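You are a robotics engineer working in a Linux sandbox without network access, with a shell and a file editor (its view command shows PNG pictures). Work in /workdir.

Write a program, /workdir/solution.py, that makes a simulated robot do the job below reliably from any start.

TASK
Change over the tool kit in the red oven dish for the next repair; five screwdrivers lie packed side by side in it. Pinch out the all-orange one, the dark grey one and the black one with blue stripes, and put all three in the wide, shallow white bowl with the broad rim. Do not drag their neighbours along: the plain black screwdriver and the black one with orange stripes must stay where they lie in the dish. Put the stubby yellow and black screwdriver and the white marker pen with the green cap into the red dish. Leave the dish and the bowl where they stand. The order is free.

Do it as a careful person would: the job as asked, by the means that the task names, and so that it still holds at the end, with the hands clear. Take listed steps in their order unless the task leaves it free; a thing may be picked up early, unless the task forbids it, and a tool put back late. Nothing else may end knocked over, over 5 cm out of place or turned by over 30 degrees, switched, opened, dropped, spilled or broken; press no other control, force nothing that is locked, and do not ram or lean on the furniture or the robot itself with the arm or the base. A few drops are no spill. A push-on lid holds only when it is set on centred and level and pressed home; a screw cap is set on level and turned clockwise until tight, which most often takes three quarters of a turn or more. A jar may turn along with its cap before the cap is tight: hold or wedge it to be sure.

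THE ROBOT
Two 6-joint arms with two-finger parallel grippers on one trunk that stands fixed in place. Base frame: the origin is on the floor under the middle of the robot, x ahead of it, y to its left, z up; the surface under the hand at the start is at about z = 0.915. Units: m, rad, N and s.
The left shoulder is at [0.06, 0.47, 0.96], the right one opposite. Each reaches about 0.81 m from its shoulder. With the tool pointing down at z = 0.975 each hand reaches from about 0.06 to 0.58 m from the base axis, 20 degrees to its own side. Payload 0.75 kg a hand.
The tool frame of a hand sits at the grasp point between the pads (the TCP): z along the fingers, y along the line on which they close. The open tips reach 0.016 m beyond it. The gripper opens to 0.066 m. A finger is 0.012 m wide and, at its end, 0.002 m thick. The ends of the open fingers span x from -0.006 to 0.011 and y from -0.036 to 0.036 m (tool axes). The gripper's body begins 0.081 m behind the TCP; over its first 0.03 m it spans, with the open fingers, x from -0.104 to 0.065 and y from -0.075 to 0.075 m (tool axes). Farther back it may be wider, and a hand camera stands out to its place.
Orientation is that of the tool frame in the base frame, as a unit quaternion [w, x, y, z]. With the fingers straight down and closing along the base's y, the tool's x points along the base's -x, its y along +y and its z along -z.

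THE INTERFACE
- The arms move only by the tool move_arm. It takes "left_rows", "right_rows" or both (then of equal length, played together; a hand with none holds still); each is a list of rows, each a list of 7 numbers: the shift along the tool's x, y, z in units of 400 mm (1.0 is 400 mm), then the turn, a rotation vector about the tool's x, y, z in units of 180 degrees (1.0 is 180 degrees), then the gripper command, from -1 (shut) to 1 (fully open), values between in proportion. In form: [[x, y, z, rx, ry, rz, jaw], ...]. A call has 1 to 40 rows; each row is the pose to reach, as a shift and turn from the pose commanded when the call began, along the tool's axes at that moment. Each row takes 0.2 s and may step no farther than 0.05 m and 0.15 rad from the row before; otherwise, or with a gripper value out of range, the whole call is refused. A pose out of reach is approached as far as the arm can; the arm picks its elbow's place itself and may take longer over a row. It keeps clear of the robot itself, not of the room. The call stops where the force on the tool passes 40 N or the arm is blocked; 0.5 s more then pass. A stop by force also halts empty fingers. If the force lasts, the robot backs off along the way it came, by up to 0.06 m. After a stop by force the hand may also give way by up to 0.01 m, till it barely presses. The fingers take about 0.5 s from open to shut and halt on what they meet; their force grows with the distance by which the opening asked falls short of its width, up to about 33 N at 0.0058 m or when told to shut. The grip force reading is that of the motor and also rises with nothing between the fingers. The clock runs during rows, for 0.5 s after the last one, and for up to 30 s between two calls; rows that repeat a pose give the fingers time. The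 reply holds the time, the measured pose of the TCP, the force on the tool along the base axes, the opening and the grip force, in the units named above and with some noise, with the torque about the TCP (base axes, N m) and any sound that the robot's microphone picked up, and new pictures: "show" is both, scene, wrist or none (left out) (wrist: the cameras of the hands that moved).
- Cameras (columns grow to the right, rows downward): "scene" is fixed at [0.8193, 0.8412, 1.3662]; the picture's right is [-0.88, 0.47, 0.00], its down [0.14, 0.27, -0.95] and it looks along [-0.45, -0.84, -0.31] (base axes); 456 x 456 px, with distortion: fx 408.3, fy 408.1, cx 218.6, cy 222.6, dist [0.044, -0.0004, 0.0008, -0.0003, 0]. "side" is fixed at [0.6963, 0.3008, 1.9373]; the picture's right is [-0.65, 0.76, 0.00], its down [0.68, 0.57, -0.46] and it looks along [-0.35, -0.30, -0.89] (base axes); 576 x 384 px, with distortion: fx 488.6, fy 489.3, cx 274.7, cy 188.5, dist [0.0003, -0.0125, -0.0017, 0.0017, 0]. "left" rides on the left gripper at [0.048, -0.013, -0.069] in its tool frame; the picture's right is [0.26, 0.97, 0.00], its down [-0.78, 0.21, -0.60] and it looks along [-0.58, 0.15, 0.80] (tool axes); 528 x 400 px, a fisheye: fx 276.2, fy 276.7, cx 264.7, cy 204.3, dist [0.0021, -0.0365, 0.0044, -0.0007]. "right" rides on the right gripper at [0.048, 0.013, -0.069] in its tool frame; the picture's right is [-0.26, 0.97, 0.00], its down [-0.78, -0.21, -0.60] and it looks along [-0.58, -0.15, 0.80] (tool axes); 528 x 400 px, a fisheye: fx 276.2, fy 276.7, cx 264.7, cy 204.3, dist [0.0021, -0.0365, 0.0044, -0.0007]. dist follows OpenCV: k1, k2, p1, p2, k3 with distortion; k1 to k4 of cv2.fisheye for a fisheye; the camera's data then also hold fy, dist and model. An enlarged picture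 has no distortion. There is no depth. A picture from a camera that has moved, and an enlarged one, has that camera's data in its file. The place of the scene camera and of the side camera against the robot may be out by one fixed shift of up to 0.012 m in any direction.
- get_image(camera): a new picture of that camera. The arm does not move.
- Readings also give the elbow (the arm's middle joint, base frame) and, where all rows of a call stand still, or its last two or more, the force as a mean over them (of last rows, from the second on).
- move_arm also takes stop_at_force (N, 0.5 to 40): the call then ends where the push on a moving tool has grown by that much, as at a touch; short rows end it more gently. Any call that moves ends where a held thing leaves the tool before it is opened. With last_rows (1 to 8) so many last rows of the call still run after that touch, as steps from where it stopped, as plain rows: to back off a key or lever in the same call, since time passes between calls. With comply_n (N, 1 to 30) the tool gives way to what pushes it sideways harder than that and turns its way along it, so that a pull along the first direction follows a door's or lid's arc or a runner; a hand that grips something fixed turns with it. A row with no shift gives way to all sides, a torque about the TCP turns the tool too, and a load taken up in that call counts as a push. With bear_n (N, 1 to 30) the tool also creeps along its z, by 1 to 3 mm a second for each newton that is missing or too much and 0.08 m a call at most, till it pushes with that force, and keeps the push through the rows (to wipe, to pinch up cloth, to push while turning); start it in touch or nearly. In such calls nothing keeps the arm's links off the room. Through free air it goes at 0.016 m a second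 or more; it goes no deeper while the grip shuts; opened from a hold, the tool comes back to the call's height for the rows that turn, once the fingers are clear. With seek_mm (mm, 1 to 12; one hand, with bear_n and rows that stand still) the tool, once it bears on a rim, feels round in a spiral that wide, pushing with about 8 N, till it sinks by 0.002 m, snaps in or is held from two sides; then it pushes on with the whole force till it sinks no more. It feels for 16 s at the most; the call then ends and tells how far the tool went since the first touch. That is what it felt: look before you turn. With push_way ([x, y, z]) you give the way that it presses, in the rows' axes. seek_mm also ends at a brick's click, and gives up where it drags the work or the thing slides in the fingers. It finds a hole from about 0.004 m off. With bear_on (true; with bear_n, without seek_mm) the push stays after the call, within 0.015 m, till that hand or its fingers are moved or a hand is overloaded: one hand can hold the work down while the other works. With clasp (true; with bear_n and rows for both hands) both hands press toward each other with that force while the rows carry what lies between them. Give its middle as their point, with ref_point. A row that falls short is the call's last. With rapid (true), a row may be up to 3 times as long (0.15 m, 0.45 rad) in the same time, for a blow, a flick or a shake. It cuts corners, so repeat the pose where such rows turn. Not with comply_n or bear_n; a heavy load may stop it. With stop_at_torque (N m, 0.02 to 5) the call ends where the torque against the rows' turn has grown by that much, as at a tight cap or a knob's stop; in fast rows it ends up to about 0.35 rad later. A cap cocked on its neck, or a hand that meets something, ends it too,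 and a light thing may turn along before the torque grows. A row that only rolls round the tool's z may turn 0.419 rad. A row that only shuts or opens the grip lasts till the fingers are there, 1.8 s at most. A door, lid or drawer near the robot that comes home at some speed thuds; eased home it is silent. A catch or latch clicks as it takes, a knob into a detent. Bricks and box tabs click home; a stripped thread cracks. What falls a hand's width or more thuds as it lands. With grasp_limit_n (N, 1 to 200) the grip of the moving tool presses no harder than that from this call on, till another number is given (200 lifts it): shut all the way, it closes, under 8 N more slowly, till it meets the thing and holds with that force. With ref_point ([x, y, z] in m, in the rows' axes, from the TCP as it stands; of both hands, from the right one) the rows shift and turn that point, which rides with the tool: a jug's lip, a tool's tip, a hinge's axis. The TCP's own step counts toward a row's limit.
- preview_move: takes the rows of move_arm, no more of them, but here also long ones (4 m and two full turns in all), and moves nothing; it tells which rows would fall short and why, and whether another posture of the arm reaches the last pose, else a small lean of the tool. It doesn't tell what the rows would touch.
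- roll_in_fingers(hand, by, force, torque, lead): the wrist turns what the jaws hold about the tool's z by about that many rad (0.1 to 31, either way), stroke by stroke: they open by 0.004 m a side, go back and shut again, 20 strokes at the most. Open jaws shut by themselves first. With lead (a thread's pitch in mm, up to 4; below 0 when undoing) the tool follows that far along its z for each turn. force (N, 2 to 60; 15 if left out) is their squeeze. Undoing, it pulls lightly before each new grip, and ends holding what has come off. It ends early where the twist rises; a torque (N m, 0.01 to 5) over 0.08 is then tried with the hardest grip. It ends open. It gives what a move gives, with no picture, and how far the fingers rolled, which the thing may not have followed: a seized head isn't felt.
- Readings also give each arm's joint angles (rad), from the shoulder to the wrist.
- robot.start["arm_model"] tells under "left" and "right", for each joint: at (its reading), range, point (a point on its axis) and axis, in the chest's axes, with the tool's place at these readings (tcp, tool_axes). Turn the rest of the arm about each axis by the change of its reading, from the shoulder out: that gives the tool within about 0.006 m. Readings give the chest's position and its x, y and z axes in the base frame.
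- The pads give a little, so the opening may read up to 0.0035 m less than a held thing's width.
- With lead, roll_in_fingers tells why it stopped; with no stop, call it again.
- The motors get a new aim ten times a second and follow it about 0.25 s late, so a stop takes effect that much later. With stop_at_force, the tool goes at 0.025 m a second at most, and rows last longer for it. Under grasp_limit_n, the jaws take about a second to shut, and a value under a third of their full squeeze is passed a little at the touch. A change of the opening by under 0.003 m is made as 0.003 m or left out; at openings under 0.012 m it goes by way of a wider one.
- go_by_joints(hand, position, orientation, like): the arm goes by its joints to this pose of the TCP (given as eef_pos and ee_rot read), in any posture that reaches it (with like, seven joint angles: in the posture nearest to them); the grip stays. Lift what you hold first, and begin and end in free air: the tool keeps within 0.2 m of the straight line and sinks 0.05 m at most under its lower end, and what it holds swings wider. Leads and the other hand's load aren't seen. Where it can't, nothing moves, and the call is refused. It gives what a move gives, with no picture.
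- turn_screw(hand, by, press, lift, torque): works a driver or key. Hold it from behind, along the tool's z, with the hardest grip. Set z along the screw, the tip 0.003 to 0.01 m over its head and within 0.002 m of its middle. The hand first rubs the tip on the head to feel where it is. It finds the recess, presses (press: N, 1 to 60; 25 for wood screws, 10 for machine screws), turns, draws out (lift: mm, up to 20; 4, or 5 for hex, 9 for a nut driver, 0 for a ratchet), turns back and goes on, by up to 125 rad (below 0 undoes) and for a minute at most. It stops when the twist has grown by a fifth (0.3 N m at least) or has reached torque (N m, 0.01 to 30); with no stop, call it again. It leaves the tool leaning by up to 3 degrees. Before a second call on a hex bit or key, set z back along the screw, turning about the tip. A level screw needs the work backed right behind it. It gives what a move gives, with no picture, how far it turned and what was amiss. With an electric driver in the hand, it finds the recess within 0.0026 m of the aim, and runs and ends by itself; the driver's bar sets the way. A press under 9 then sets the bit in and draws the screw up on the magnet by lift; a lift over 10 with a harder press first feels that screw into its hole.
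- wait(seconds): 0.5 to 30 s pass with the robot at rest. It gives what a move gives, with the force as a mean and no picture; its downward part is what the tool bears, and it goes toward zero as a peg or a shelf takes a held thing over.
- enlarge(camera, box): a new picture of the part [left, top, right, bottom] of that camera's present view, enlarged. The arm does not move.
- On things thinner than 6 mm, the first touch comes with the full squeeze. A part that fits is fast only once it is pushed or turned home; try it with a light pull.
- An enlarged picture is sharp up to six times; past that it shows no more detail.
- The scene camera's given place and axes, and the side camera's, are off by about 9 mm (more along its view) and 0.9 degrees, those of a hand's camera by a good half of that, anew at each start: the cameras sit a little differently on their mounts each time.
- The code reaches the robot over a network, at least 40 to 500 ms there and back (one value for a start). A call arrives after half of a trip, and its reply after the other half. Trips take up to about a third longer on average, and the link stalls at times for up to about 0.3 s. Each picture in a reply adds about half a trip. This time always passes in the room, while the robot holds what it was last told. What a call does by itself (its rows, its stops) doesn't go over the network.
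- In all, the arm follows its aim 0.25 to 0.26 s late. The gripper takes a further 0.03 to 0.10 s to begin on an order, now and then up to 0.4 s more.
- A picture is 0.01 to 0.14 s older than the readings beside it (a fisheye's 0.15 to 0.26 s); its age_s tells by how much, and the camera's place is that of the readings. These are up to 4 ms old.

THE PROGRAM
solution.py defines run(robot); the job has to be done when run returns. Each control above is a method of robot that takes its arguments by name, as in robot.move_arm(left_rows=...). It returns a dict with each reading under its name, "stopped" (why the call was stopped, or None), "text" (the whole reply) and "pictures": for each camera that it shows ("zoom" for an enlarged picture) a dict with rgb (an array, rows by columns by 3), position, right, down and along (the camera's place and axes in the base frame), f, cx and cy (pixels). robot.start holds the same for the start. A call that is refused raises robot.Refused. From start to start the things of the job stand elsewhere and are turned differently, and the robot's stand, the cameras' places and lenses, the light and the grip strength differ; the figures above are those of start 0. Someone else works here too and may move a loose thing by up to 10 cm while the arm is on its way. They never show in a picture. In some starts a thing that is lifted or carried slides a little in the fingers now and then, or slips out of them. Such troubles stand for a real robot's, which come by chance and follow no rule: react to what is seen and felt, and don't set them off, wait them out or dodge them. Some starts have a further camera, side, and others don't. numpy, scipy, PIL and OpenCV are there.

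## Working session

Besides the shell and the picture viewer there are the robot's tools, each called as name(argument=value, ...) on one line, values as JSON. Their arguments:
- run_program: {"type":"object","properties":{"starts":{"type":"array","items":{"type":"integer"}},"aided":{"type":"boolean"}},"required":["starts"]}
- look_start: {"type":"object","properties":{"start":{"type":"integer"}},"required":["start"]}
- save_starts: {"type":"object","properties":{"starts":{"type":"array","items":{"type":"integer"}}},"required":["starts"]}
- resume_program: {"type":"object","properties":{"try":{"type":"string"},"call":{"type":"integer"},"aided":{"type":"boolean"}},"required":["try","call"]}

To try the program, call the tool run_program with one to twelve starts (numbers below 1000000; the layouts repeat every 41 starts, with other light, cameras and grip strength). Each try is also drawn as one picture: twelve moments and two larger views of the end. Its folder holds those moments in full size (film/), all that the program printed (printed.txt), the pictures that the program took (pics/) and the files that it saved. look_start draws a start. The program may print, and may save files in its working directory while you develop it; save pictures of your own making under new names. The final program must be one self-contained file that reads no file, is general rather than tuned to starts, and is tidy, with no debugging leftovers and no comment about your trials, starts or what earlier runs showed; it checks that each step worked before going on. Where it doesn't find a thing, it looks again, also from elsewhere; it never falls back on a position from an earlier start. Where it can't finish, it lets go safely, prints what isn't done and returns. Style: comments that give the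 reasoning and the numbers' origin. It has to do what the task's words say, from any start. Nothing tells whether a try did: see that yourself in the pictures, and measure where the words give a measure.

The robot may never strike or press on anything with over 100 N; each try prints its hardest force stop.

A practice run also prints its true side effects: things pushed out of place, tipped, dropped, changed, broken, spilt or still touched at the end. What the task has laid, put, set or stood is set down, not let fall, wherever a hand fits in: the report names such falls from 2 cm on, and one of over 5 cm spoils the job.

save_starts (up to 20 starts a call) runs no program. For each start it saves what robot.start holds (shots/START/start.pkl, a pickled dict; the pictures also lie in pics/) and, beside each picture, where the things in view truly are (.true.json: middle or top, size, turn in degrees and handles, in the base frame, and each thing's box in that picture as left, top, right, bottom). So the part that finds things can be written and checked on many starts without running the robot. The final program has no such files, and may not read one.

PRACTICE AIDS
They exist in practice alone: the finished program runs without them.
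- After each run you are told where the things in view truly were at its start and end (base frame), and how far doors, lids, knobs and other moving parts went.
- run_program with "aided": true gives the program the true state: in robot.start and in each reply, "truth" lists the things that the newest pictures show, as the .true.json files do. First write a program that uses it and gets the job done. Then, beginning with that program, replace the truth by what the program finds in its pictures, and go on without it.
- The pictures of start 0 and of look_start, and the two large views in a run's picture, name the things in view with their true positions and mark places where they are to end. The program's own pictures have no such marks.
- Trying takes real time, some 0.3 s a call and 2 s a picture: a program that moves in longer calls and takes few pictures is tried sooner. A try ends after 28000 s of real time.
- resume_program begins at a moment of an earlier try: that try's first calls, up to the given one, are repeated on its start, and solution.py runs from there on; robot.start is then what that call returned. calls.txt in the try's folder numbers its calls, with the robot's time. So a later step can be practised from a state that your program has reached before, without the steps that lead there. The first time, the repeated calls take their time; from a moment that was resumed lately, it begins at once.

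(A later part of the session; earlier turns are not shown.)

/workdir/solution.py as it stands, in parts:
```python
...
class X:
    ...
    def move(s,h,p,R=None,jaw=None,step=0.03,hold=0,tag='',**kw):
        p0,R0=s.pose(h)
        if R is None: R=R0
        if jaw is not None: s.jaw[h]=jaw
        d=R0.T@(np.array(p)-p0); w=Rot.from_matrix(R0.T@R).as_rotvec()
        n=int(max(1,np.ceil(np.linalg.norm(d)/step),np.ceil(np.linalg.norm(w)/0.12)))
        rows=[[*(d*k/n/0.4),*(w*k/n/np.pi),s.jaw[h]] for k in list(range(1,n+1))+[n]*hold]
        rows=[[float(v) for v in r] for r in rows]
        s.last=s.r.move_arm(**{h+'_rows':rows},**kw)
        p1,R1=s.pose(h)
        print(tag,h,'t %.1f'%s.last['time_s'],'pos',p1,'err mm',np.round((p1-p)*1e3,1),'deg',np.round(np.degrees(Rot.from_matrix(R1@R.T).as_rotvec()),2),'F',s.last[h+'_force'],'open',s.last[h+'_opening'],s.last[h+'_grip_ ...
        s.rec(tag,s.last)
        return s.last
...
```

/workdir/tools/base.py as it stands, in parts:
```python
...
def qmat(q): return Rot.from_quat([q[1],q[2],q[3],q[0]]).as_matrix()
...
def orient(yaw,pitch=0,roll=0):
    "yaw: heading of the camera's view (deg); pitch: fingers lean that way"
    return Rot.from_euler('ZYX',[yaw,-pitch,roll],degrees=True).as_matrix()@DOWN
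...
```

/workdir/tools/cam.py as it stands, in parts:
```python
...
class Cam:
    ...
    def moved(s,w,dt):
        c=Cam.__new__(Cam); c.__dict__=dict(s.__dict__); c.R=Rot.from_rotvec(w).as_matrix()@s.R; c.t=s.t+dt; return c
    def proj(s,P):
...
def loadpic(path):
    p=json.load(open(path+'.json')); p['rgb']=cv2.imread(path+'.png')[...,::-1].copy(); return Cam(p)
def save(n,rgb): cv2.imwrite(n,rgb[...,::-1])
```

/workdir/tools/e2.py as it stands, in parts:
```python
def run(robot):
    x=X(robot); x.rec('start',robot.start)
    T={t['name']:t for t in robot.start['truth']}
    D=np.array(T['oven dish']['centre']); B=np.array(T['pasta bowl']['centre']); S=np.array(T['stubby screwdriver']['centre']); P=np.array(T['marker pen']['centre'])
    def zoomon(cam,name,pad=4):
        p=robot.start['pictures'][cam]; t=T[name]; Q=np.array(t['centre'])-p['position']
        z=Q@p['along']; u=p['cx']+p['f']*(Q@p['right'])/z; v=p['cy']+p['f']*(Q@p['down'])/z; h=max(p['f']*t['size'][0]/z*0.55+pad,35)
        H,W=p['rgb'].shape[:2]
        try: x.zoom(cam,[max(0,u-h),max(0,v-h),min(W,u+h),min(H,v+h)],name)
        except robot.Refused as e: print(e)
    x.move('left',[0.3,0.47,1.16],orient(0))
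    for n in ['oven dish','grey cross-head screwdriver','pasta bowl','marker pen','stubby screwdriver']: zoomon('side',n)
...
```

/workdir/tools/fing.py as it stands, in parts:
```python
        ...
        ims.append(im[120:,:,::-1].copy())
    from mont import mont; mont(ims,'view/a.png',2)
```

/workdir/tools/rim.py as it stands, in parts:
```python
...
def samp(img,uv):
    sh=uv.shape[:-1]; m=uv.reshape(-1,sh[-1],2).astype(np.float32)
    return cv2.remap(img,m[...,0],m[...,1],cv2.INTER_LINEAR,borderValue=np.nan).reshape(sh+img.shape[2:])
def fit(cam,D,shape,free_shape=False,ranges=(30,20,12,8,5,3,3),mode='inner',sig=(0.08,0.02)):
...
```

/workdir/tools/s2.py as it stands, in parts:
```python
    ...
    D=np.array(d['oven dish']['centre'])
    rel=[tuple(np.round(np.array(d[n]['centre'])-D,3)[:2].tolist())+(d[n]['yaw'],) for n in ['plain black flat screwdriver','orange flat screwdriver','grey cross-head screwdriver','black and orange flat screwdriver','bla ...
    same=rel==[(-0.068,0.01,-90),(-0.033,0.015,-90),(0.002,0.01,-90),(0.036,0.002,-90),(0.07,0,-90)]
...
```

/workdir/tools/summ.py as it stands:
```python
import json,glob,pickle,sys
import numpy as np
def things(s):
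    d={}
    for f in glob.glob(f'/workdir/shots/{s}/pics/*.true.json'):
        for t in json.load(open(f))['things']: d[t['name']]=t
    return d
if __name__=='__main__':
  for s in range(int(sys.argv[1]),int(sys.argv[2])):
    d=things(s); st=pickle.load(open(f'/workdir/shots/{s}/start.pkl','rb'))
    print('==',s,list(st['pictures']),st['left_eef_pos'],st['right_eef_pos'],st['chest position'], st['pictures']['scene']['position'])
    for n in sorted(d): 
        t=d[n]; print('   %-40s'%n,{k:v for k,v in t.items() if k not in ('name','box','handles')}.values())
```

```bash
cd /workdir; cat > /tmp/a.py <<'E'
import sys,os; sys.path.insert(0,'tools')
from rim import *
from summ import things
s=2; T=things(s); D=T['oven dish']['centre']
c=loadpic(f'runs/005_start{s}/pics/002_zoom'); x=fit(c,D,np.array([0.1463,0.1063,0.032]),sig=(0.015,0.008))[0]
ims=[]
for n,f in [('black and blue cross-head screwdriver','003'),('orange flat screwdriver','003'),('plain black flat screwdriver','003'),('stubby screwdriver','006'),('marker pen','005')]:
    t=T[n]; c=loadpic(f'runs/005_start{s}/pics/{f}_zoom').moved(x[:3],x[3:6])
    a=np.array([np.cos(np.radians(t['yaw'])),np.sin(np.radians(t['yaw'])),0]); C=np.array(t['centre']); v=c.t-C; b=np.cross(v,a); b/=np.linalg.norm(b)
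    print(n,'view along axis comp',(v@a/np.linalg.norm(v)).round(2))
    res=0.00015; S,W=np.meshgrid(np.arange(-0.11,0.11,res),np.arange(-0.02,0.02,res))
    im=samp(c.rgb,c.proj(C+S[...,None]*a+W[...,None]*b)).copy(); im=(255*(im/255.)**0.7).astype(np.uint8)
    for k in range(-10,11):
        X=int((k*0.01+0.11)/res); im[:12,X]=(0,0,255); im[-12:,X]=(0,0,255); im[::4,X]=(0,255,255); cv2.putText(im,str(k*10),(X+2,12),0,0.4,(0,0,255),1)
    for k in (-0.01,0,0.01): im[int((k+0.02)/res),::6]=(0,255,255)
    ims.append(im)
save('view/a.png',np.vstack(ims))
E
python3 /tmp/a.py
```

```text
black and blue cross-head screwdriver view along axis comp -0.42
orange flat screwdriver view along axis comp -0.4
plain black flat screwdriver view along axis comp -0.41
stubby screwdriver view along axis comp 0.25
marker pen view along axis comp -0.02
```

View /workdir/view/a.png

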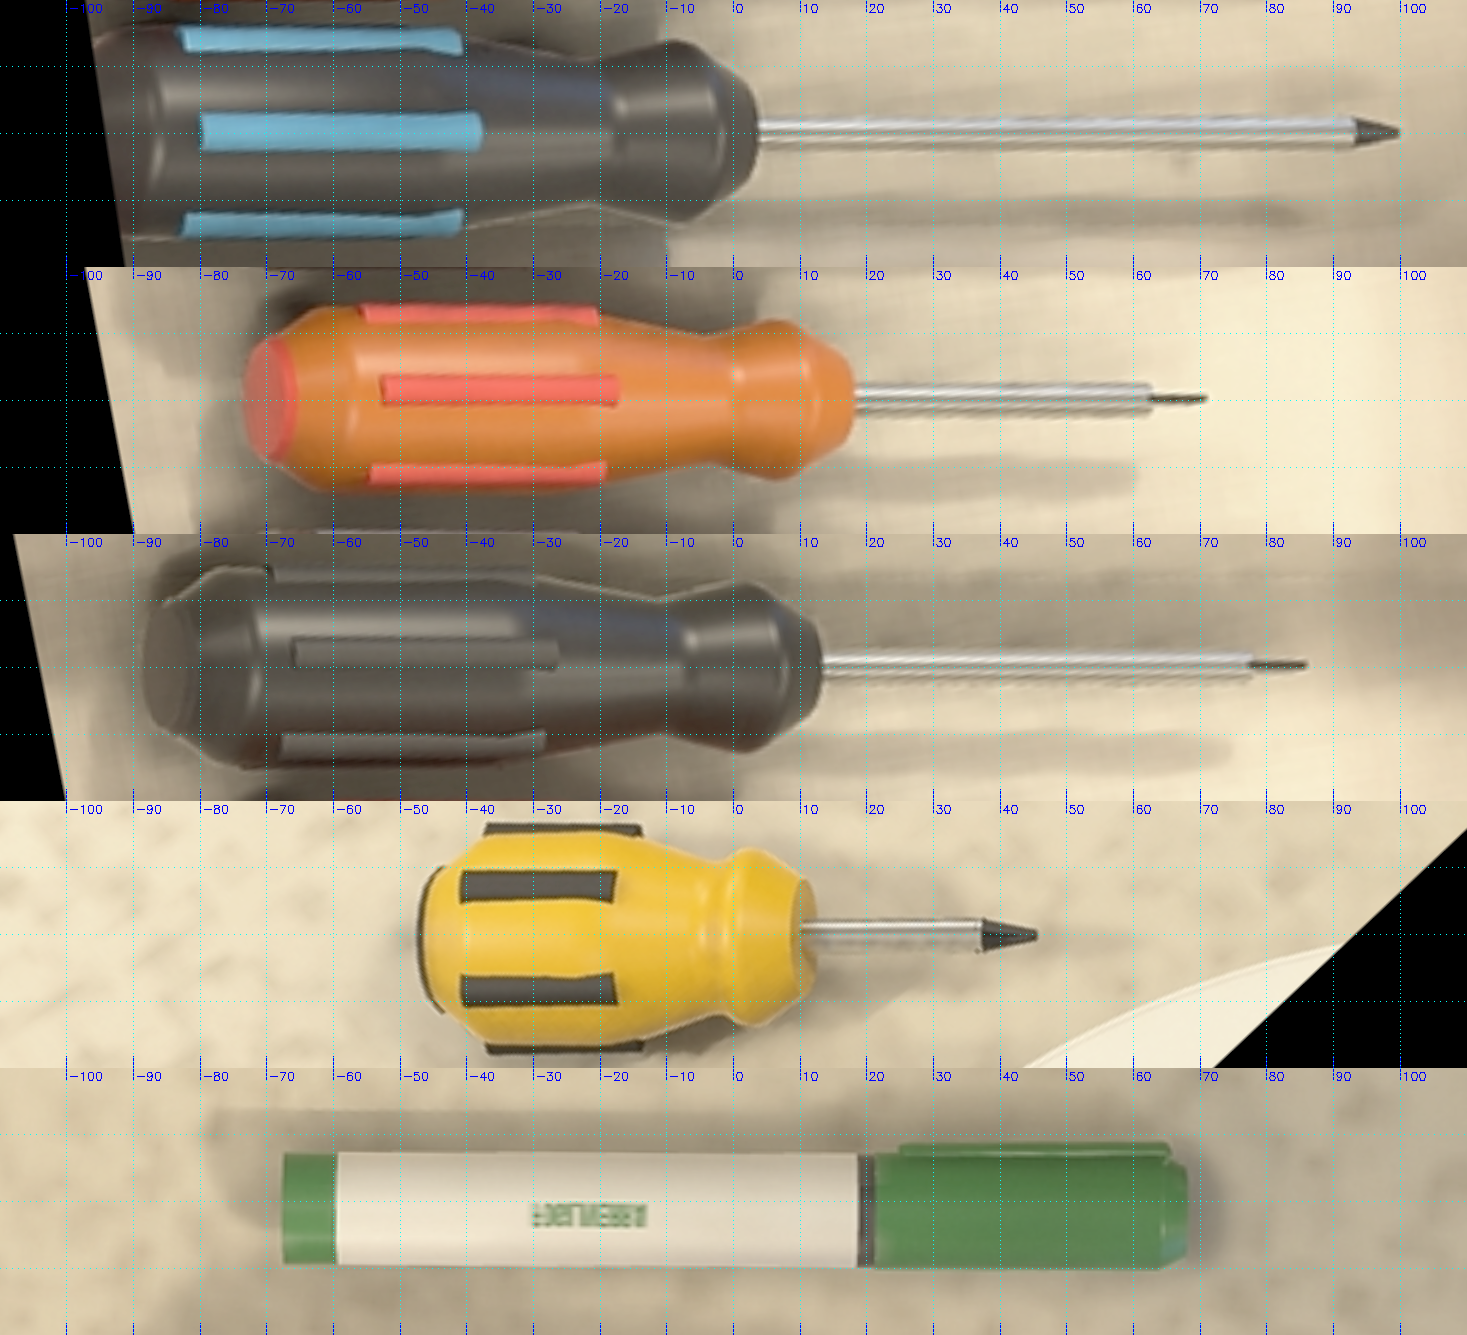

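```bash
cd /workdir; cat > tools/kin.py <<'E'
import numpy as np
from scipy.spatial.transform import Rotation as Rot
J6=[0,1,3,4,5,6]
def rotm(w): return Rot.from_rotvec(w).as_matrix()
def rotv(R): return Rot.from_matrix(R).as_rotvec()
class Kin:
    def __init__(s,start,h):
        m=start['arm_model'][h]; o=np.array(start['chest position'])
        s.ax=np.array(m['axis'])[J6]; s.ax/=np.linalg.norm(s.ax,axis=1,keepdims=True); s.pt=np.array(m['point'])[J6]+o; s.at=np.array(m['at'])[J6]; s.tcp=m['tcp']+o
        u,_,v=np.linalg.svd(np.array(m['tool_axes']).T); s.R0=u@v
    def fk(s,q):
        R=np.eye(3); t=np.zeros(3); ax=[];pt=[]
        for a,p,r in zip(s.ax,s.pt,rotm(s.ax*(q-s.at)[:,None])):
            ax.append(R@a); pt.append(R@p+t); t=t+R@(p-r@p); R=R@r
        p=R@s.tcp+t; ax=np.array(ax)
        return p,R@s.R0,np.vstack([np.cross(ax,p-np.array(pt)).T,ax.T])
    def ik(s,p,R,q):
        q=q.copy()
        for _ in range(30):
            p1,R1,J=s.fk(q); e=np.r_[p-p1,rotv(R@R1.T)]
            if np.abs(e).max()<1e-6: break
            d=np.linalg.solve(J.T@J+1e-6*np.eye(6),J.T@e); q+=d*min(1,0.3/np.abs(d).max())
        return q
E
cat > tools/e3.py <<'E'
def run(robot):
    h='right'; K=Kin(robot.start,h); log=[]
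    st={'p':np.array(robot.start[h+'_eef_pos']),'R':qmat(robot.start[h+'_ee_rot'])}
    def cmd(p,R,tag,step=0.03):
        d=st['R'].T@(np.array(p)-st['p']); w=rotv(st['R'].T@R)
        n=int(max(1,np.ceil(np.linalg.norm(d)/step),np.ceil(np.linalg.norm(w)/0.12)))
        rep=robot.move_arm(right_rows=[[float(v) for v in [*(d*k/n/0.4),*(w*k/n/np.pi),0]] for k in range(1,n+1)])
        st['p']=np.array(p); st['R']=R; rec(tag,rep)
    def rec(tag,rep):
        q=np.array(rep[h+'_joint angles'])[J6]
        log.append(dict(tag=tag,qc=K.ik(st['p'],st['R'],q),q=q,pc=st['p'],p=np.array(rep[h+'_eef_pos']),R=qmat(rep[h+'_ee_rot']),F=rep[h+'_force'],T=rep[h+'_wrist_torque'],t=rep['time_s']))
    rec('start',robot.start); rec('wait',robot.wait(seconds=2))
    R=orient(90,30); p=np.array([0.45,-0.06,1.10])
    cmd(p,R,'go'); rec('wait',robot.wait(seconds=1)); rec('wait',robot.wait(seconds=5))
    for d,n in (([0,0,-1],10),([0,0,1],10),([0,0,-1],3),([1,0,0],6),([-1,0,0],8)):
        for k in range(n): p=p+np.array(d)*0.005; cmd(p,R,str(d))
    q=log[-1]['qc'].copy()
    for j in range(6):
        for sg in (1,1,-1,-1,-1,-1,1,1):
            q[j]+=sg*0.025; cmd(*K.fk(q)[:2],'j%d'%j)
    rec('wait',robot.wait(seconds=5))
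    pickle.dump(log,open('log.pkl','wb'))
E
cat tools/base.py tools/kin.py tools/e3.py > solution.py
```

```text
(no output)
```

run_program(starts=[0,3], aided=true)

```text
start 0: the program ran to its end; ended at 88 s after 90 calls; force stops 0; side effects: none; picture: runs/006_start0/film.png
truly, at the start (base frame, m): grey cross-head screwdriver middle [0.432, -0.07, 0.936], turned -90.0 degrees; pasta bowl middle [0.67, -0.08, 0.937], turned -90.0 degrees; black and blue cross-head screwdriver middle [0.5, -0.08, 0.937], turned -90.0 degrees; orange flat screwdriver middle [0.397, -0.065, 0.935], turned -90.0 degrees; stubby screwdriver middle [0.589, -0.304, 0.931], turned 156.0 degrees; oven dish middle [0.43, -0.08, 0.945], turned -90.0 degrees; marker pen middle [0.357, 0.218, 0.924], turned 66.0 degrees; plain black flat screwdriver middle [0.362, -0.07, 0.936], turned -90.0 degrees; black and orange flat screwdriver middle [0.466, -0.078, 0.935], turned -90.0 degrees; long cross-head screwdriver middle [0.578, 0.563, 0.928], turned -87.0 degrees; probe thermometer middle [0.625, 0.555, 0.923], turned -90.0 degrees
truly, at the end (base frame, m): grey cross-head screwdriver middle [0.432, -0.07, 0.936], turned -90.0 degrees; pasta bowl middle [0.67, -0.08, 0.937], turned -90.0 degrees; black and blue cross-head screwdriver middle [0.5, -0.08, 0.937], turned -90.0 degrees; orange flat screwdriver middle [0.397, -0.065, 0.935], turned -90.0 degrees; stubby screwdriver middle [0.589, -0.304, 0.931], turned 156.0 degrees; oven dish middle [0.43, -0.08, 0.945], turned -90.0 degrees; marker pen middle [0.357, 0.218, 0.924], turned 66.0 degrees; black and orange flat screwdriver middle [0.466, -0.078, 0.935], turned -90.0 degrees; plain black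 flat screwdriver middle [0.362, -0.07, 0.936], turned -90.0 degrees; red probe middle [0.639, 0.145, 0.921], turned -180.0 degrees; multimeter dial middle [0.629, 0.22, 0.95], turned to -60.0 degrees (shut -60.0, open 60.0); multimeter middle [0.65, 0.22, 0.93], turned -90.0 degrees; centre right drawer middle [0.487, -0.241, 0.752], slid to 0.0 (shut 0.0, open 0.42); long cross-head screwdriver middle [0.578, 0.563, 0.928], turned -87.0 degrees; red test lead middle [0.767, 0.116, 0.917]; centre left drawer middle [0.487, 0.182, 0.752], slid to 0.0 (shut 0.0, open 0.42)
truly, parts that move: multimeter dial turns from -60 (shut) to 60 (open) degrees: -60 at the start, -60 to -60 on the way, -60 at the end; centre right drawer slides from 0 (shut) to 420 (open) mm: 0 at the start, 0 to 0 on the way, 0 at the end; centre left drawer slides from 0 (shut) to 420 (open) mm: 0 at the start, 0 to 0 on the way, 0 at the end

start 3: the program ran to its end; ended at 105 s after 90 calls; force stops 0; side effects: none; picture: runs/006_start3/film.png
truly, at the start (base frame, m): grey cross-head screwdriver middle [0.432, -0.07, 0.936], turned -90.0 degrees; pasta bowl middle [0.67, -0.08, 0.937], turned -90.0 degrees; black and blue cross-head screwdriver middle [0.5, -0.08, 0.937], turned -90.0 degrees; orange flat screwdriver middle [0.397, -0.065, 0.935], turned -90.0 degrees; stubby screwdriver middle [0.672, -0.263, 0.931], turned -46.0 degrees; oven dish middle [0.43, -0.08, 0.945], turned -90.0 degrees; marker pen middle [0.336, 0.26, 0.924], turned -156.0 degrees; plain black flat screwdriver middle [0.362, -0.07, 0.936], turned -90.0 degrees; black and orange flat screwdriver middle [0.466, -0.078, 0.935], turned -90.0 degrees; multimeter dial middle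 [0.629, 0.22, 0.95], turned to -60.0 degrees (shut -60.0, open 60.0)
truly, at the end (base frame, m): grey cross-head screwdriver middle [0.432, -0.07, 0.936], turned -90.0 degrees; pasta bowl middle [0.67, -0.08, 0.937], turned -90.0 degrees; black and blue cross-head screwdriver middle [0.5, -0.08, 0.937], turned -90.0 degrees; orange flat screwdriver middle [0.397, -0.065, 0.935], turned -90.0 degrees; stubby screwdriver middle [0.672, -0.263, 0.931], turned -46.0 degrees; oven dish middle [0.43, -0.08, 0.945], turned -90.0 degrees; marker pen middle [0.336, 0.26, 0.924], turned -156.0 degrees; black and orange flat screwdriver middle [0.466, -0.078, 0.935], turned -90.0 degrees; plain black flat screwdriver middle [0.362, -0.07, 0.936], turned -90.0 degrees; red probe middle [0.639, 0.145, 0.921], turned -180.0 degrees; multimeter dial middle [0.629, 0.22, 0.95], turned to -60.0 degrees (shut -60.0, open 60.0); centre right drawer middle [0.487, -0.241, 0.752], slid to 0.0 (shut 0.0, open 0.42); multimeter middle [0.65, 0.22, 0.93], turned -90.0 degrees; red test lead middle [0.767, 0.116, 0.917]; centre left drawer middle [0.487, 0.182, 0.752], slid to 0.0 (shut 0.0, open 0.42); black probe middle [0.639, 0.295, 0.921], turned 180.0 degrees
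truly, parts that move: multimeter dial turns from -60 (shut) to 60 (open) degrees: -60 at the start, -60 to -60 on the way, -60 at the end; centre right drawer slides from 0 (shut) to 420 (open) mm: 0 at the start, 0 to 0 on the way, 0 at the end; centre left drawer slides from 0 (shut) to 420 (open) mm: 0 at the start, 0 to 0 on the way, 0 at the end
```

```bash
cd /workdir; python3 -c "
import pickle,glob,numpy as np
np.set_printoptions(linewidth=200,suppress=True)
L=pickle.load(open(sorted(glob.glob('runs/*_start0/log.pkl'))[-1],'rb'))
for k,e in enumerate(L):
    if k<42: print(e['tag'].replace(' ',''),*np.round((e['qc']-e['q'])*1e3).astype(int),'|',*np.round((e['p']-L[2]['pc'])*1e3,1),'|',*np.round(e['F']).astype(int))
for s in (0,3):
  L=pickle.load(open(sorted(glob.glob(f'runs/*_start{s}/log.pkl'))[-1],'rb'))
  for j in range(6): print(j,[int(round((e['qc']-e['q'])[j]*1e3)) for e in L if e['tag']=='j%d'%j])
"
```

```text
start -1 -1 1 1 -1 1 | -188.1 -65.2 61.6 | 0 2 0
wait -1 -1 3 1 -1 1 | -188.1 -65.2 61.8 | -4 -5 -6
go 0 7 -5 1 -1 -6 | -1.2 -1.0 2.6 | -22 -17 -14
wait 2 0 8 -3 -8 -3 | -0.6 -0.8 2.2 | -11 -8 -6
wait 4 -2 9 -3 -8 -3 | -0.1 -0.9 1.9 | -8 -6 -3
[0,0,-1] 4 -12 24 -3 -15 -4 | 1.2 -0.2 -3.9 | 10 9 10
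[0,0,-1] 4 -19 17 -2 -13 -1 | 1.9 0.2 -15.4 | 16 13 10
[0,0,-1] 4 -27 21 -4 -13 -3 | 2.8 0.9 -23.3 | 18 15 10
[0,0,-1] 4 -32 13 -3 -11 -3 | 3.1 1.1 -34.1 | 23 18 10
[0,0,-1] 4 -38 21 -3 -15 -3 | 3.6 1.4 -39.6 | 25 19 10
[0,0,-1] 4 -41 21 -2 -14 -2 | 4.0 1.7 -46.6 | 25 20 9
[0,0,-1] 4 -40 21 -2 -15 -3 | 3.9 1.7 -51.1 | 24 20 8
[0,0,-1] 4 -39 18 -3 -14 -2 | 3.2 1.4 -56.1 | 24 19 9
[0,0,-1] 4 -40 19 -2 -14 -3 | 3.5 1.4 -61.1 | 24 19 8
[0,0,-1] 4 -40 20 -2 -16 -2 | 3.7 1.2 -65.7 | 24 18 7
[0,0,1] 4 -36 -2 -4 -6 6 | 2.5 0.6 -65.5 | 1 1 -9
[0,0,1] 4 -32 3 -5 -7 5 | 2.3 0.8 -57.4 | -1 -1 -7
[0,0,1] 4 -28 -6 -6 -3 6 | 1.7 0.8 -52.6 | -5 -3 -9
[0,0,1] 4 -24 2 -8 -7 5 | 1.4 0.9 -42.5 | -8 -6 -9
[0,0,1] 4 -19 5 -7 -8 4 | 1.4 0.7 -33.7 | -12 -9 -10
[0,0,1] 4 -13 -2 -8 -4 5 | 0.6 -0.1 -27.8 | -13 -10 -11
[0,0,1] 4 -8 0 -7 -4 4 | 0.3 -0.2 -18.6 | -17 -12 -12
[0,0,1] 4 0 -4 -7 -2 6 | -0.4 -1.0 -10.9 | -20 -14 -13
[0,0,1] 4 2 3 -8 -7 4 | -0.7 -1.0 -2.6 | -22 -16 -14
[0,0,1] 4 0 6 -8 -8 2 | -0.7 -1.0 2.4 | -23 -17 -16
[0,0,-1] 4 -10 21 -8 -14 -3 | 0.9 0.1 -3.6 | 10 8 10
[0,0,-1] 4 -17 26 -7 -16 -3 | 1.7 0.5 -12.0 | 13 10 10
[0,0,-1] 4 -25 19 -7 -13 -3 | 2.5 1.2 -22.8 | 18 14 11
[1,0,0] 1 -4 4 -5 -6 -2 | 4.0 0.1 -15.1 | -21 -15 -12
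[1,0,0] 0 3 3 -4 -7 0 | 8.7 -0.6 -12.5 | -24 -18 -13
[1,0,0] 1 5 -3 -4 -3 1 | 13.6 -0.8 -13.2 | -25 -18 -14
[1,0,0] 0 4 -2 -4 -3 3 | 18.7 -0.6 -13.6 | -26 -17 -13
[1,0,0] 0 1 7 -3 -8 2 | 23.8 -0.4 -12.8 | -25 -17 -14
[1,0,0] 1 -9 24 -3 -16 -2 | 29.3 -0.2 -12.6 | -23 -15 -12
[-1,0,0] 7 -47 33 -5 -19 -7 | 30.0 0.5 -31.4 | 27 20 11
[-1,0,0] 7 -45 24 -7 -16 -4 | 25.1 0.6 -32.4 | 29 21 12
[-1,0,0] 6 -42 20 -7 -13 -2 | 19.8 0.7 -32.2 | 29 21 12
[-1,0,0] 7 -46 30 -8 -18 -5 | 15.3 1.2 -31.6 | 28 21 12
[-1,0,0] 6 -44 25 -7 -15 -4 | 10.0 1.2 -31.5 | 28 21 11
[-1,0,0] 7 -37 14 -7 -11 -1 | 4.5 0.7 -31.0 | 26 20 11
[-1,0,0] 6 -40 15 -6 -11 -2 | 0.2 1.2 -31.6 | 25 19 11
[-1,0,0] 8 -40 17 -8 -13 -1 | -4.8 1.2 -30.8 | 25 19 10
0 [10, 7, 1, -1, 2, 0, 6, 4]
1 [-3, 8, -17, -39, -34, -31, -4, 9]
2 [16, 10, 4, 3, -4, -14, 6, 15]
3 [6, 1, -13, -8, -11, -11, 0, 4]
4 [-2, 4, -12, -20, -6, -14, 4, -2]
5 [3, 9, -2, -3, -4, -6, 3, 0]
0 [7, 7, 1, -1, 0, 0, 7, 8]
1 [-1, 13, -15, -33, -36, -34, -9, 5]
2 [5, 10, -13, -6, -7, -8, 2, -3]
3 [3, 3, -8, -8, -11, -8, 1, -1]
4 [-1, 5, -6, -14, -9, -2, 2, 2]
5 [8, 9, -2, -1, -2, -2, 9, 6]
```

```bash
cd /workdir; cat > /tmp/a.py <<'E'
import sys,os; sys.path.insert(0,'tools')
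from rim import *
from summ import things
from scipy.optimize import minimize
tot=0; 
rs=np.arange(0.03,0.125,0.0005); zs=np.arange(0.915,0.966,0.0005); ang=np.linspace(0,2*np.pi,180,endpoint=False)
def ring(c,B,r,z): return c.proj(np.stack([B[0]+r[...,None]*np.cos(ang),B[1]+r[...,None]*np.sin(ang),z[...,None]+0*ang],-1))
for s in range(4):
  B=np.array(things(s)['pasta bowl']['centre'])
  for f in ('004','007'):
    c=loadpic(f'runs/005_start{s}/pics/{f}_zoom'); g=c.rgb.astype(np.float32)[...,2]
    def E(sg): G=cv2.GaussianBlur(g,(0,0),sg); return np.hypot(cv2.Sobel(G,-1,1,0),cv2.Sobel(G,-1,0,1))
    best=None; e=np.minimum(E(3),25)
    for dx in np.arange(-0.03,0.03,0.003):
      for dy in np.arange(-0.03,0.03,0.003):
        v=np.nanmean(np.nan_to_num(samp(e,ring(c,B+[dx,dy,0],np.array([0.114]),np.array([0.96])))))
        if best is None or v>best[0]: best=(v,dx,dy)
    x=np.array([-best[1],-best[2],0])*1e3
    for sg in (3,1.2):
        e=np.sqrt(E(sg)); x=minimize(lambda x:-np.mean(np.nan_to_num(samp(e,ring(c.moved([0,0,0],x/1e3),B,np.array([0.114]),np.array([0.96]))))),x,method='Powell').x
    c=c.moved([0,0,0],x/1e3); R,Z=np.meshgrid(rs,zs); m=np.nan_to_num(samp(np.sqrt(np.minimum(E(1.0),20)),ring(c,B,R,Z))).mean(-1); tot=tot+m; print(s,f,x.round(1))
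from scipy.ndimage import maximum_filter
pk=np.argwhere((tot==maximum_filter(tot,9))); pk=sorted(pk,key=lambda k:-tot[tuple(k)])[:8]
for k in pk: print('r %.4f z %.4f'%(rs[k[1]],zs[k[0]]),round(float(tot[tuple(k)]),1))
E
python3 /tmp/a.py
```

```text
0 004 [ -5.5 -11.4  -3.9]
0 007 [  1.8 -11.8   8.3]
1 004 [-16.    6.1  -4.1]
1 007 [-12.4   0.5   0.2]
2 004 [  5.8 -17.9  -4.5]
2 007 [ -0.8  -0.6 -11.4]
3 004 [ 5.3 10.7  3.6]Traceback (most recent call last):
  File "/tmp/a.py", line 11, in <module>
    c=loadpic(f'runs/005_start{s}/pics/{f}_zoom'); g=c.rgb.astype(np.float32)[...,2]
  File "/workdir/tools/cam.py", line 42, in loadpic
    p=json.load(open(path+'.json')); p['rgb']=cv2.imread(path+'.png')[...,::-1].copy(); return Cam(p)
                ~~~~^^^^^^^^^^^^^^
FileNotFoundError: [Errno 2] No such file or directory: 'runs/005_start3/pics/007_zoom.json'
```

```bash
cd /workdir; sed -i 's/^for s in range(4):/for s in range(3):/' /tmp/a.py; python3 /tmp/a.py | tail -8
```

```text
r 0.1140 z 0.9600 26.2
r 0.0490 z 0.9215 22.8
r 0.0505 z 0.9165 22.1
r 0.0520 z 0.9205 21.6
r 0.0820 z 0.9555 20.8
r 0.1185 z 0.9425 18.3
r 0.0395 z 0.9310 17.5
r 0.1015 z 0.9150 16.2
```

```bash
mkdir -p /workdir/src; cd /workdir
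cat > src/a_head.py <<'E'
"""Change over the tool kit in the red oven dish."""
from dataclasses import dataclass

import cv2
import numpy as np
from scipy.spatial.transform import Rotation

# ----------------------------------------------------------------------------------------------
# The things.  All sizes (m) are the things' own, measured on enlarged pictures of them.
# ----------------------------------------------------------------------------------------------

TOP = 0.915                         # the work top, as the robot's description gives it
DISH_HALF = np.array([0.1463, 0.1063])      # inner edge of the red rim: half length, half width
DISH_CORNER = 0.032                 # corner radius of that edge
DISH_RIM = TOP + 0.060
DISH_FLOOR = TOP + 0.006
BOWL_RADIUS = 0.114
BOWL_RIM = TOP + 0.045
BOWL_PROFILE = ([0.049, 0.082, BOWL_RADIUS], [TOP + 0.008, TOP + 0.0405, BOWL_RIM])  # radius, z


@dataclass(frozen=True)
class Kind:
    """A round, long thing.  Stations run along its axis from the butt (0) to the tip."""
    name: str
    stations: tuple
    radii: tuple
    balance: float      # station of the centre of mass
    grips: tuple        # (station, cost) of the places where it can be pinched

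    @property
    def length(self):
        return self.stations[-1]

    def radius(self, station):
        return np.interp(station, self.stations, self.radii)


def screwdriver(name, length, handle, radius, grips):
    # All handles have one outline: butt, ribbed grip, waist and collar; then comes the shaft.
    along = handle * np.array([0, 0.10, 0.55, 0.78, 0.90, 1.0])
    across = radius * np.array([0.65, 1, 1, 0.68, 0.85, 0.5])
    return Kind(name, (*along, handle + 1e-4, length), (*across, 0.0028, 0.0028),
                0.35 * handle + 0.16 * length, tuple((handle * at, cost) for at, cost in grips))


LONG_GRIPS = ((0.76, 0), (0.40, 4))
ORANGE = screwdriver("all-orange screwdriver", 0.140, 0.085, 0.014, LONG_GRIPS)
GREY = screwdriver("dark grey screwdriver", 0.170, 0.095, 0.015, LONG_GRIPS)
BLUE = screwdriver("black screwdriver with blue stripes", 0.200, 0.100, 0.016, LONG_GRIPS)
BLACK = screwdriver("plain black screwdriver", 0.170, 0.095, 0.015, LONG_GRIPS)
STRIPED = screwdriver("black screwdriver with orange stripes", 0.195, 0.100, 0.014, LONG_GRIPS)
STUBBY = screwdriver("stubby yellow and black screwdriver", 0.090, 0.055, 0.016, ((0.38, 0),))
PEN = Kind("marker pen", (0, 0.0865, 0.0885, 0.135), (0.0085, 0.0085, 0.009, 0.009), 0.070,
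           ((0.068, 0), (0.048, 2), (0.028, 5)))


@dataclass
class Lie:
    """How a thing lies: the middle of its butt end, and the unit vector from there to its tip."""
    butt: np.ndarray
    axis: np.ndarray

    def at(self, station):
        return self.butt + np.multiply.outer(station, self.axis)


# ----------------------------------------------------------------------------------------------
# Geometry
# ----------------------------------------------------------------------------------------------

UP = np.array([0.0, 0.0, 1.0])
DOWNWARD = np.diag([-1.0, 1.0, -1.0])       # the tool's axes with the fingers straight down


def unit(v):
    return v / (np.linalg.norm(v, axis=-1, keepdims=True) + 1e-12)


def wrap(angle):
    return (angle + np.pi) % (2 * np.pi) - np.pi


def turn(rotvec):
    return Rotation.from_rotvec(rotvec).as_matrix()


def rotvec(matrix):
    return Rotation.from_matrix(matrix).as_rotvec()


def euler(order, *angles):
    return Rotation.from_euler(order, np.stack(np.broadcast_arrays(*angles), -1)).as_matrix()


def direction(heading, slope=0.0):
    heading, slope = np.broadcast_arrays(heading, slope)
    return np.stack([np.cos(heading) * np.cos(slope), np.sin(heading) * np.cos(slope),
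                     np.sin(slope)], -1)


def heading_of(v):
    return np.arctan2(v[..., 1], v[..., 0])


def grid(*axes):
    """Every combination of the values, as one flat array for each axis."""
    return [a.ravel() for a in np.meshgrid(*axes, indexing="ij")]


def in_dish_axes(dish, xy):
    """Points along and across the dish, which stands at dish = (x, y, heading)."""
    c, s = np.cos(dish[2]), np.sin(dish[2])
    return (xy[..., :2] - dish[:2]) @ np.array([[c, -s], [s, c]])


def outside_rim(dish, xy):
    """Distance of points from the inner edge of the dish's rim; below 0 inside."""
    q = np.abs(in_dish_axes(dish, xy)) - DISH_HALF + DISH_CORNER
    return np.linalg.norm(np.maximum(q, 0), axis=-1) + np.minimum(q.max(-1), 0) - DISH_CORNER


E
cat > src/d_arm.py <<'E'
# ----------------------------------------------------------------------------------------------
# The arms
# ----------------------------------------------------------------------------------------------

FULL_OPENING = 0.066
# Half the dead band (rad) that friction leaves in each joint, shoulder to wrist; measured by
# reversing one joint at a time, and taken a little low so that feeding it forward cannot overshoot.
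DEAD_BAND = np.array([0.003, 0.016, 0.007, 0.005, 0.004, 0.004])
TOOL_IN_FLANGE = np.array([[0.0, 0, 1], [0, 1, 0], [-1, 0, 0]])


class Arm:
    """One arm with its gripper.  Its poses are true ones: the reading plus what pictures add."""

    def __init__(self, robot, side):
        self.robot, self.side = robot, side
        model = robot.start["arm_model"][side]
        points = np.array(model["point"])
        self.shoulder = points[1] + robot.start["chest position"]
        self.upper, self.fore, self.hand = np.linalg.norm(
            [points[3] - points[1], points[5] - points[3], model["tcp"] - points[5]], axis=1)
        self.error = np.zeros(6)        # true pose less the reading: turn about the TCP, shift
        self.mount = np.zeros(6)        # the same for the camera on the hand, in the tool's axes
        self.jaw = FULL_OPENING
        self.take(robot.start)
        self.aim = self.read            # what was last commanded; rows count from it
        self.play = np.zeros(6)         # where each joint is in its dead band, -1 to 1

    def take(self, reply):
        w, x, y, z = reply[self.side + "_ee_rot"]
        self.read = (np.array(reply[self.side + "_eef_pos"]),
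                     Rotation.from_quat([x, y, z, w]).as_matrix())
        self.opening = reply[self.side + "_opening"]
        self.reply = reply

    @property
    def pose(self):
        return self.read[0] + self.error[3:], turn(self.error[:3]) @ self.read[1]

    def as_read(self, position, axes):
        return position - self.error[3:], turn(-self.error[:3]) @ axes

    def joints(self, position, axes):
        """Heading and rise of the upper arm, bend of the elbow, and the wrist's three angles."""
        wrist = position - self.hand * axes[..., 2] - self.shoulder
        heading = heading_of(wrist)
        span = (wrist ** 2).sum(-1) - self.upper ** 2 - self.fore ** 2
        bend = np.arccos(np.clip(span / (2 * self.upper * self.fore), -1, 1))
        rise = (np.arctan2(wrist[..., 2], np.hypot(wrist[..., 0], wrist[..., 1]))
                + np.arctan2(self.fore * np.sin(bend), self.upper + self.fore * np.cos(bend)))
        rest = euler("ZY", heading, bend - rise).swapaxes(-1, -2) @ axes @ TOOL_IN_FLANGE.T
        return np.stack([heading, rise, bend, np.arctan2(rest[..., 1, 0], -rest[..., 2, 0]),
                         np.arccos(np.clip(rest[..., 0, 0], -1, 1)),
                         np.arctan2(rest[..., 0, 1], rest[..., 0, 2])], -1)

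    def pose_at(self, joints):
        heading, rise, bend, *wrist = joints.T
        axes = euler("ZY", heading, bend - rise) @ euler("XYX", *wrist) @ TOOL_IN_FLANGE
        return (self.shoulder + self.upper * direction(heading, rise)
                + self.fore * direction(heading, rise - bend) + self.hand * axes[..., 2]), axes

    def strain(self, position, axes):
        """0 for an easy pose, 1 at the limit of the arm, more beyond it."""
        _, _, bend, twist, pitch, roll = self.joints(*self.as_read(position, axes)).T
        # With the elbow bent by under 0.25 rad the arm is within 5 mm of being stretched out.
        # The wrist's pitch ends at 2.2 rad, its rolls at 3.05; at a pitch of 0 it flips over.
        return np.max([(0.65 - bend) / 0.4, (pitch - 1.95) / 0.2, (0.6 - pitch) / 0.3,
                       (np.abs(roll) - 2.5) / 0.35, (np.abs(twist) - 1.5) / 0.6, 0 * bend], axis=0)

    def path(self, position, axes, step):
        """Poses along the straight line to this one, with the tool's lean and spin spread evenly."""
        ends = []
        for p, r in (self.read, (position, axes)):
            lean = unit(np.cross(-UP, r[:, 2])) * np.arccos(np.clip(-r[2, 2], -1, 1))
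            outward = heading_of(p - self.shoulder)     # the spin must not wrap round behind it
            spin = outward + wrap(heading_of(-(turn(-lean) @ r)[:, 0]) - outward)
            ends.append(np.r_[p, lean, spin])
        change = ends[1] - ends[0]
        angle = np.linalg.norm(change[3:6]) + abs(change[6])
        rows = int(max(np.linalg.norm(change[:3]) / step, angle / 0.1)) + 1
        way = ends[0] + np.outer(np.arange(1, rows + 1) / rows, change)
        return way[:, :3], turn(way[:, 3:6]) @ turn(np.outer(way[:, 6], UP)) @ DOWNWARD

    def send(self, positions, axes, **options):
        """Command these poses, one a row.  False if the robot stopped the call."""
        for first in range(0, len(positions), 20):      # 20 rows turn by well under half a turn
            p, r = positions[first:first + 20], axes[first:first + 20]
            rows = np.c_[(p - self.aim[0]) @ self.aim[1] / 0.4, rotvec(self.aim[1].T @ r) / np.pi,
                         np.full(len(p), 2 * self.jaw / FULL_OPENING - 1)]
            self.take(self.robot.move_arm(**{self.side + "_rows": rows.tolist()}, **options))
            self.aim = p[-1], r[-1]
            if self.reply["stopped"]:
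                self.aim, self.play = self.read, np.zeros(6)
                return False
        return True

    def follow(self, positions, axes, feed=1.0):
        """Move through poses (as read), taking up each joint's dead band where it reverses."""
        before = self.joints(*self.read)
        lag = self.joints(*self.aim) - before
        play, aims = self.play, []
        for joints in self.joints(positions, axes):
            play = np.clip(play + (joints - before) / 0.002, -1, 1)
            aims.append(joints + lag + feed * DEAD_BAND * (play - self.play))
            before = joints
        self.play = play
        return self.send(*self.pose_at(np.array(aims)))

    def move(self, position, axes=None, step=0.03, within=0.006):
        """Go straight to a true pose and correct till the reading is that near.  False if stopped."""
        position, axes = self.as_read(position, self.pose[1] if axes is None else axes)
        going = self.follow(*self.path(position, axes, step))
        for feed in (0.8, 0.5, 0.3):
            if not going or np.linalg.norm(self.read[0] - position) < within:
                break
            going = self.follow(*self.path(position, axes, step), feed)
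        return going

    def set_jaw(self, opening):
        self.jaw = float(np.clip(opening, 0, FULL_OPENING))
        return self.send(self.aim[0][None], self.aim[1][None])


E
cat > src/b_view.py <<'E'
# ----------------------------------------------------------------------------------------------
# Pictures
# ----------------------------------------------------------------------------------------------

class Camera:
    """A hand camera's fisheye lens at some pose; the columns of axes are right, down and along."""

    def __init__(self, picture, position, axes):
        self.picture, self.position, self.axes = picture, position, axes
        self.focal = np.array([picture["f"], picture["fy"]])
        self.centre = np.array([picture["cx"], picture["cy"]])

    def moved(self, rotation, shift, pivot):
        return Camera(self.picture, pivot + shift + rotation @ (self.position - pivot),
                      rotation @ self.axes)

    def project(self, points):
        q = (points - self.position) @ self.axes
        off_axis = np.hypot(q[..., 0], q[..., 1]) + 1e-9
        angle = np.arctan2(off_axis, q[..., 2])
        bent = angle * np.polyval([*self.picture["dist"][3::-1], 1], np.minimum(angle, 1.3) ** 2)
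        return q[..., :2] * (bent / off_axis)[..., None] * self.focal + self.centre


def sample(image, pixels):
    """The image at these pixels (..., n, 2); NaN outside it."""
    flat = pixels.reshape(-1, pixels.shape[-2], 2).astype(np.float32)
    values = cv2.remap(image, flat[..., 0], flat[..., 1], cv2.INTER_LINEAR, borderValue=[np.nan] * 4)
    return values.reshape(pixels.shape[:-1] + image.shape[2:])


E
```

```text
(no output)
```

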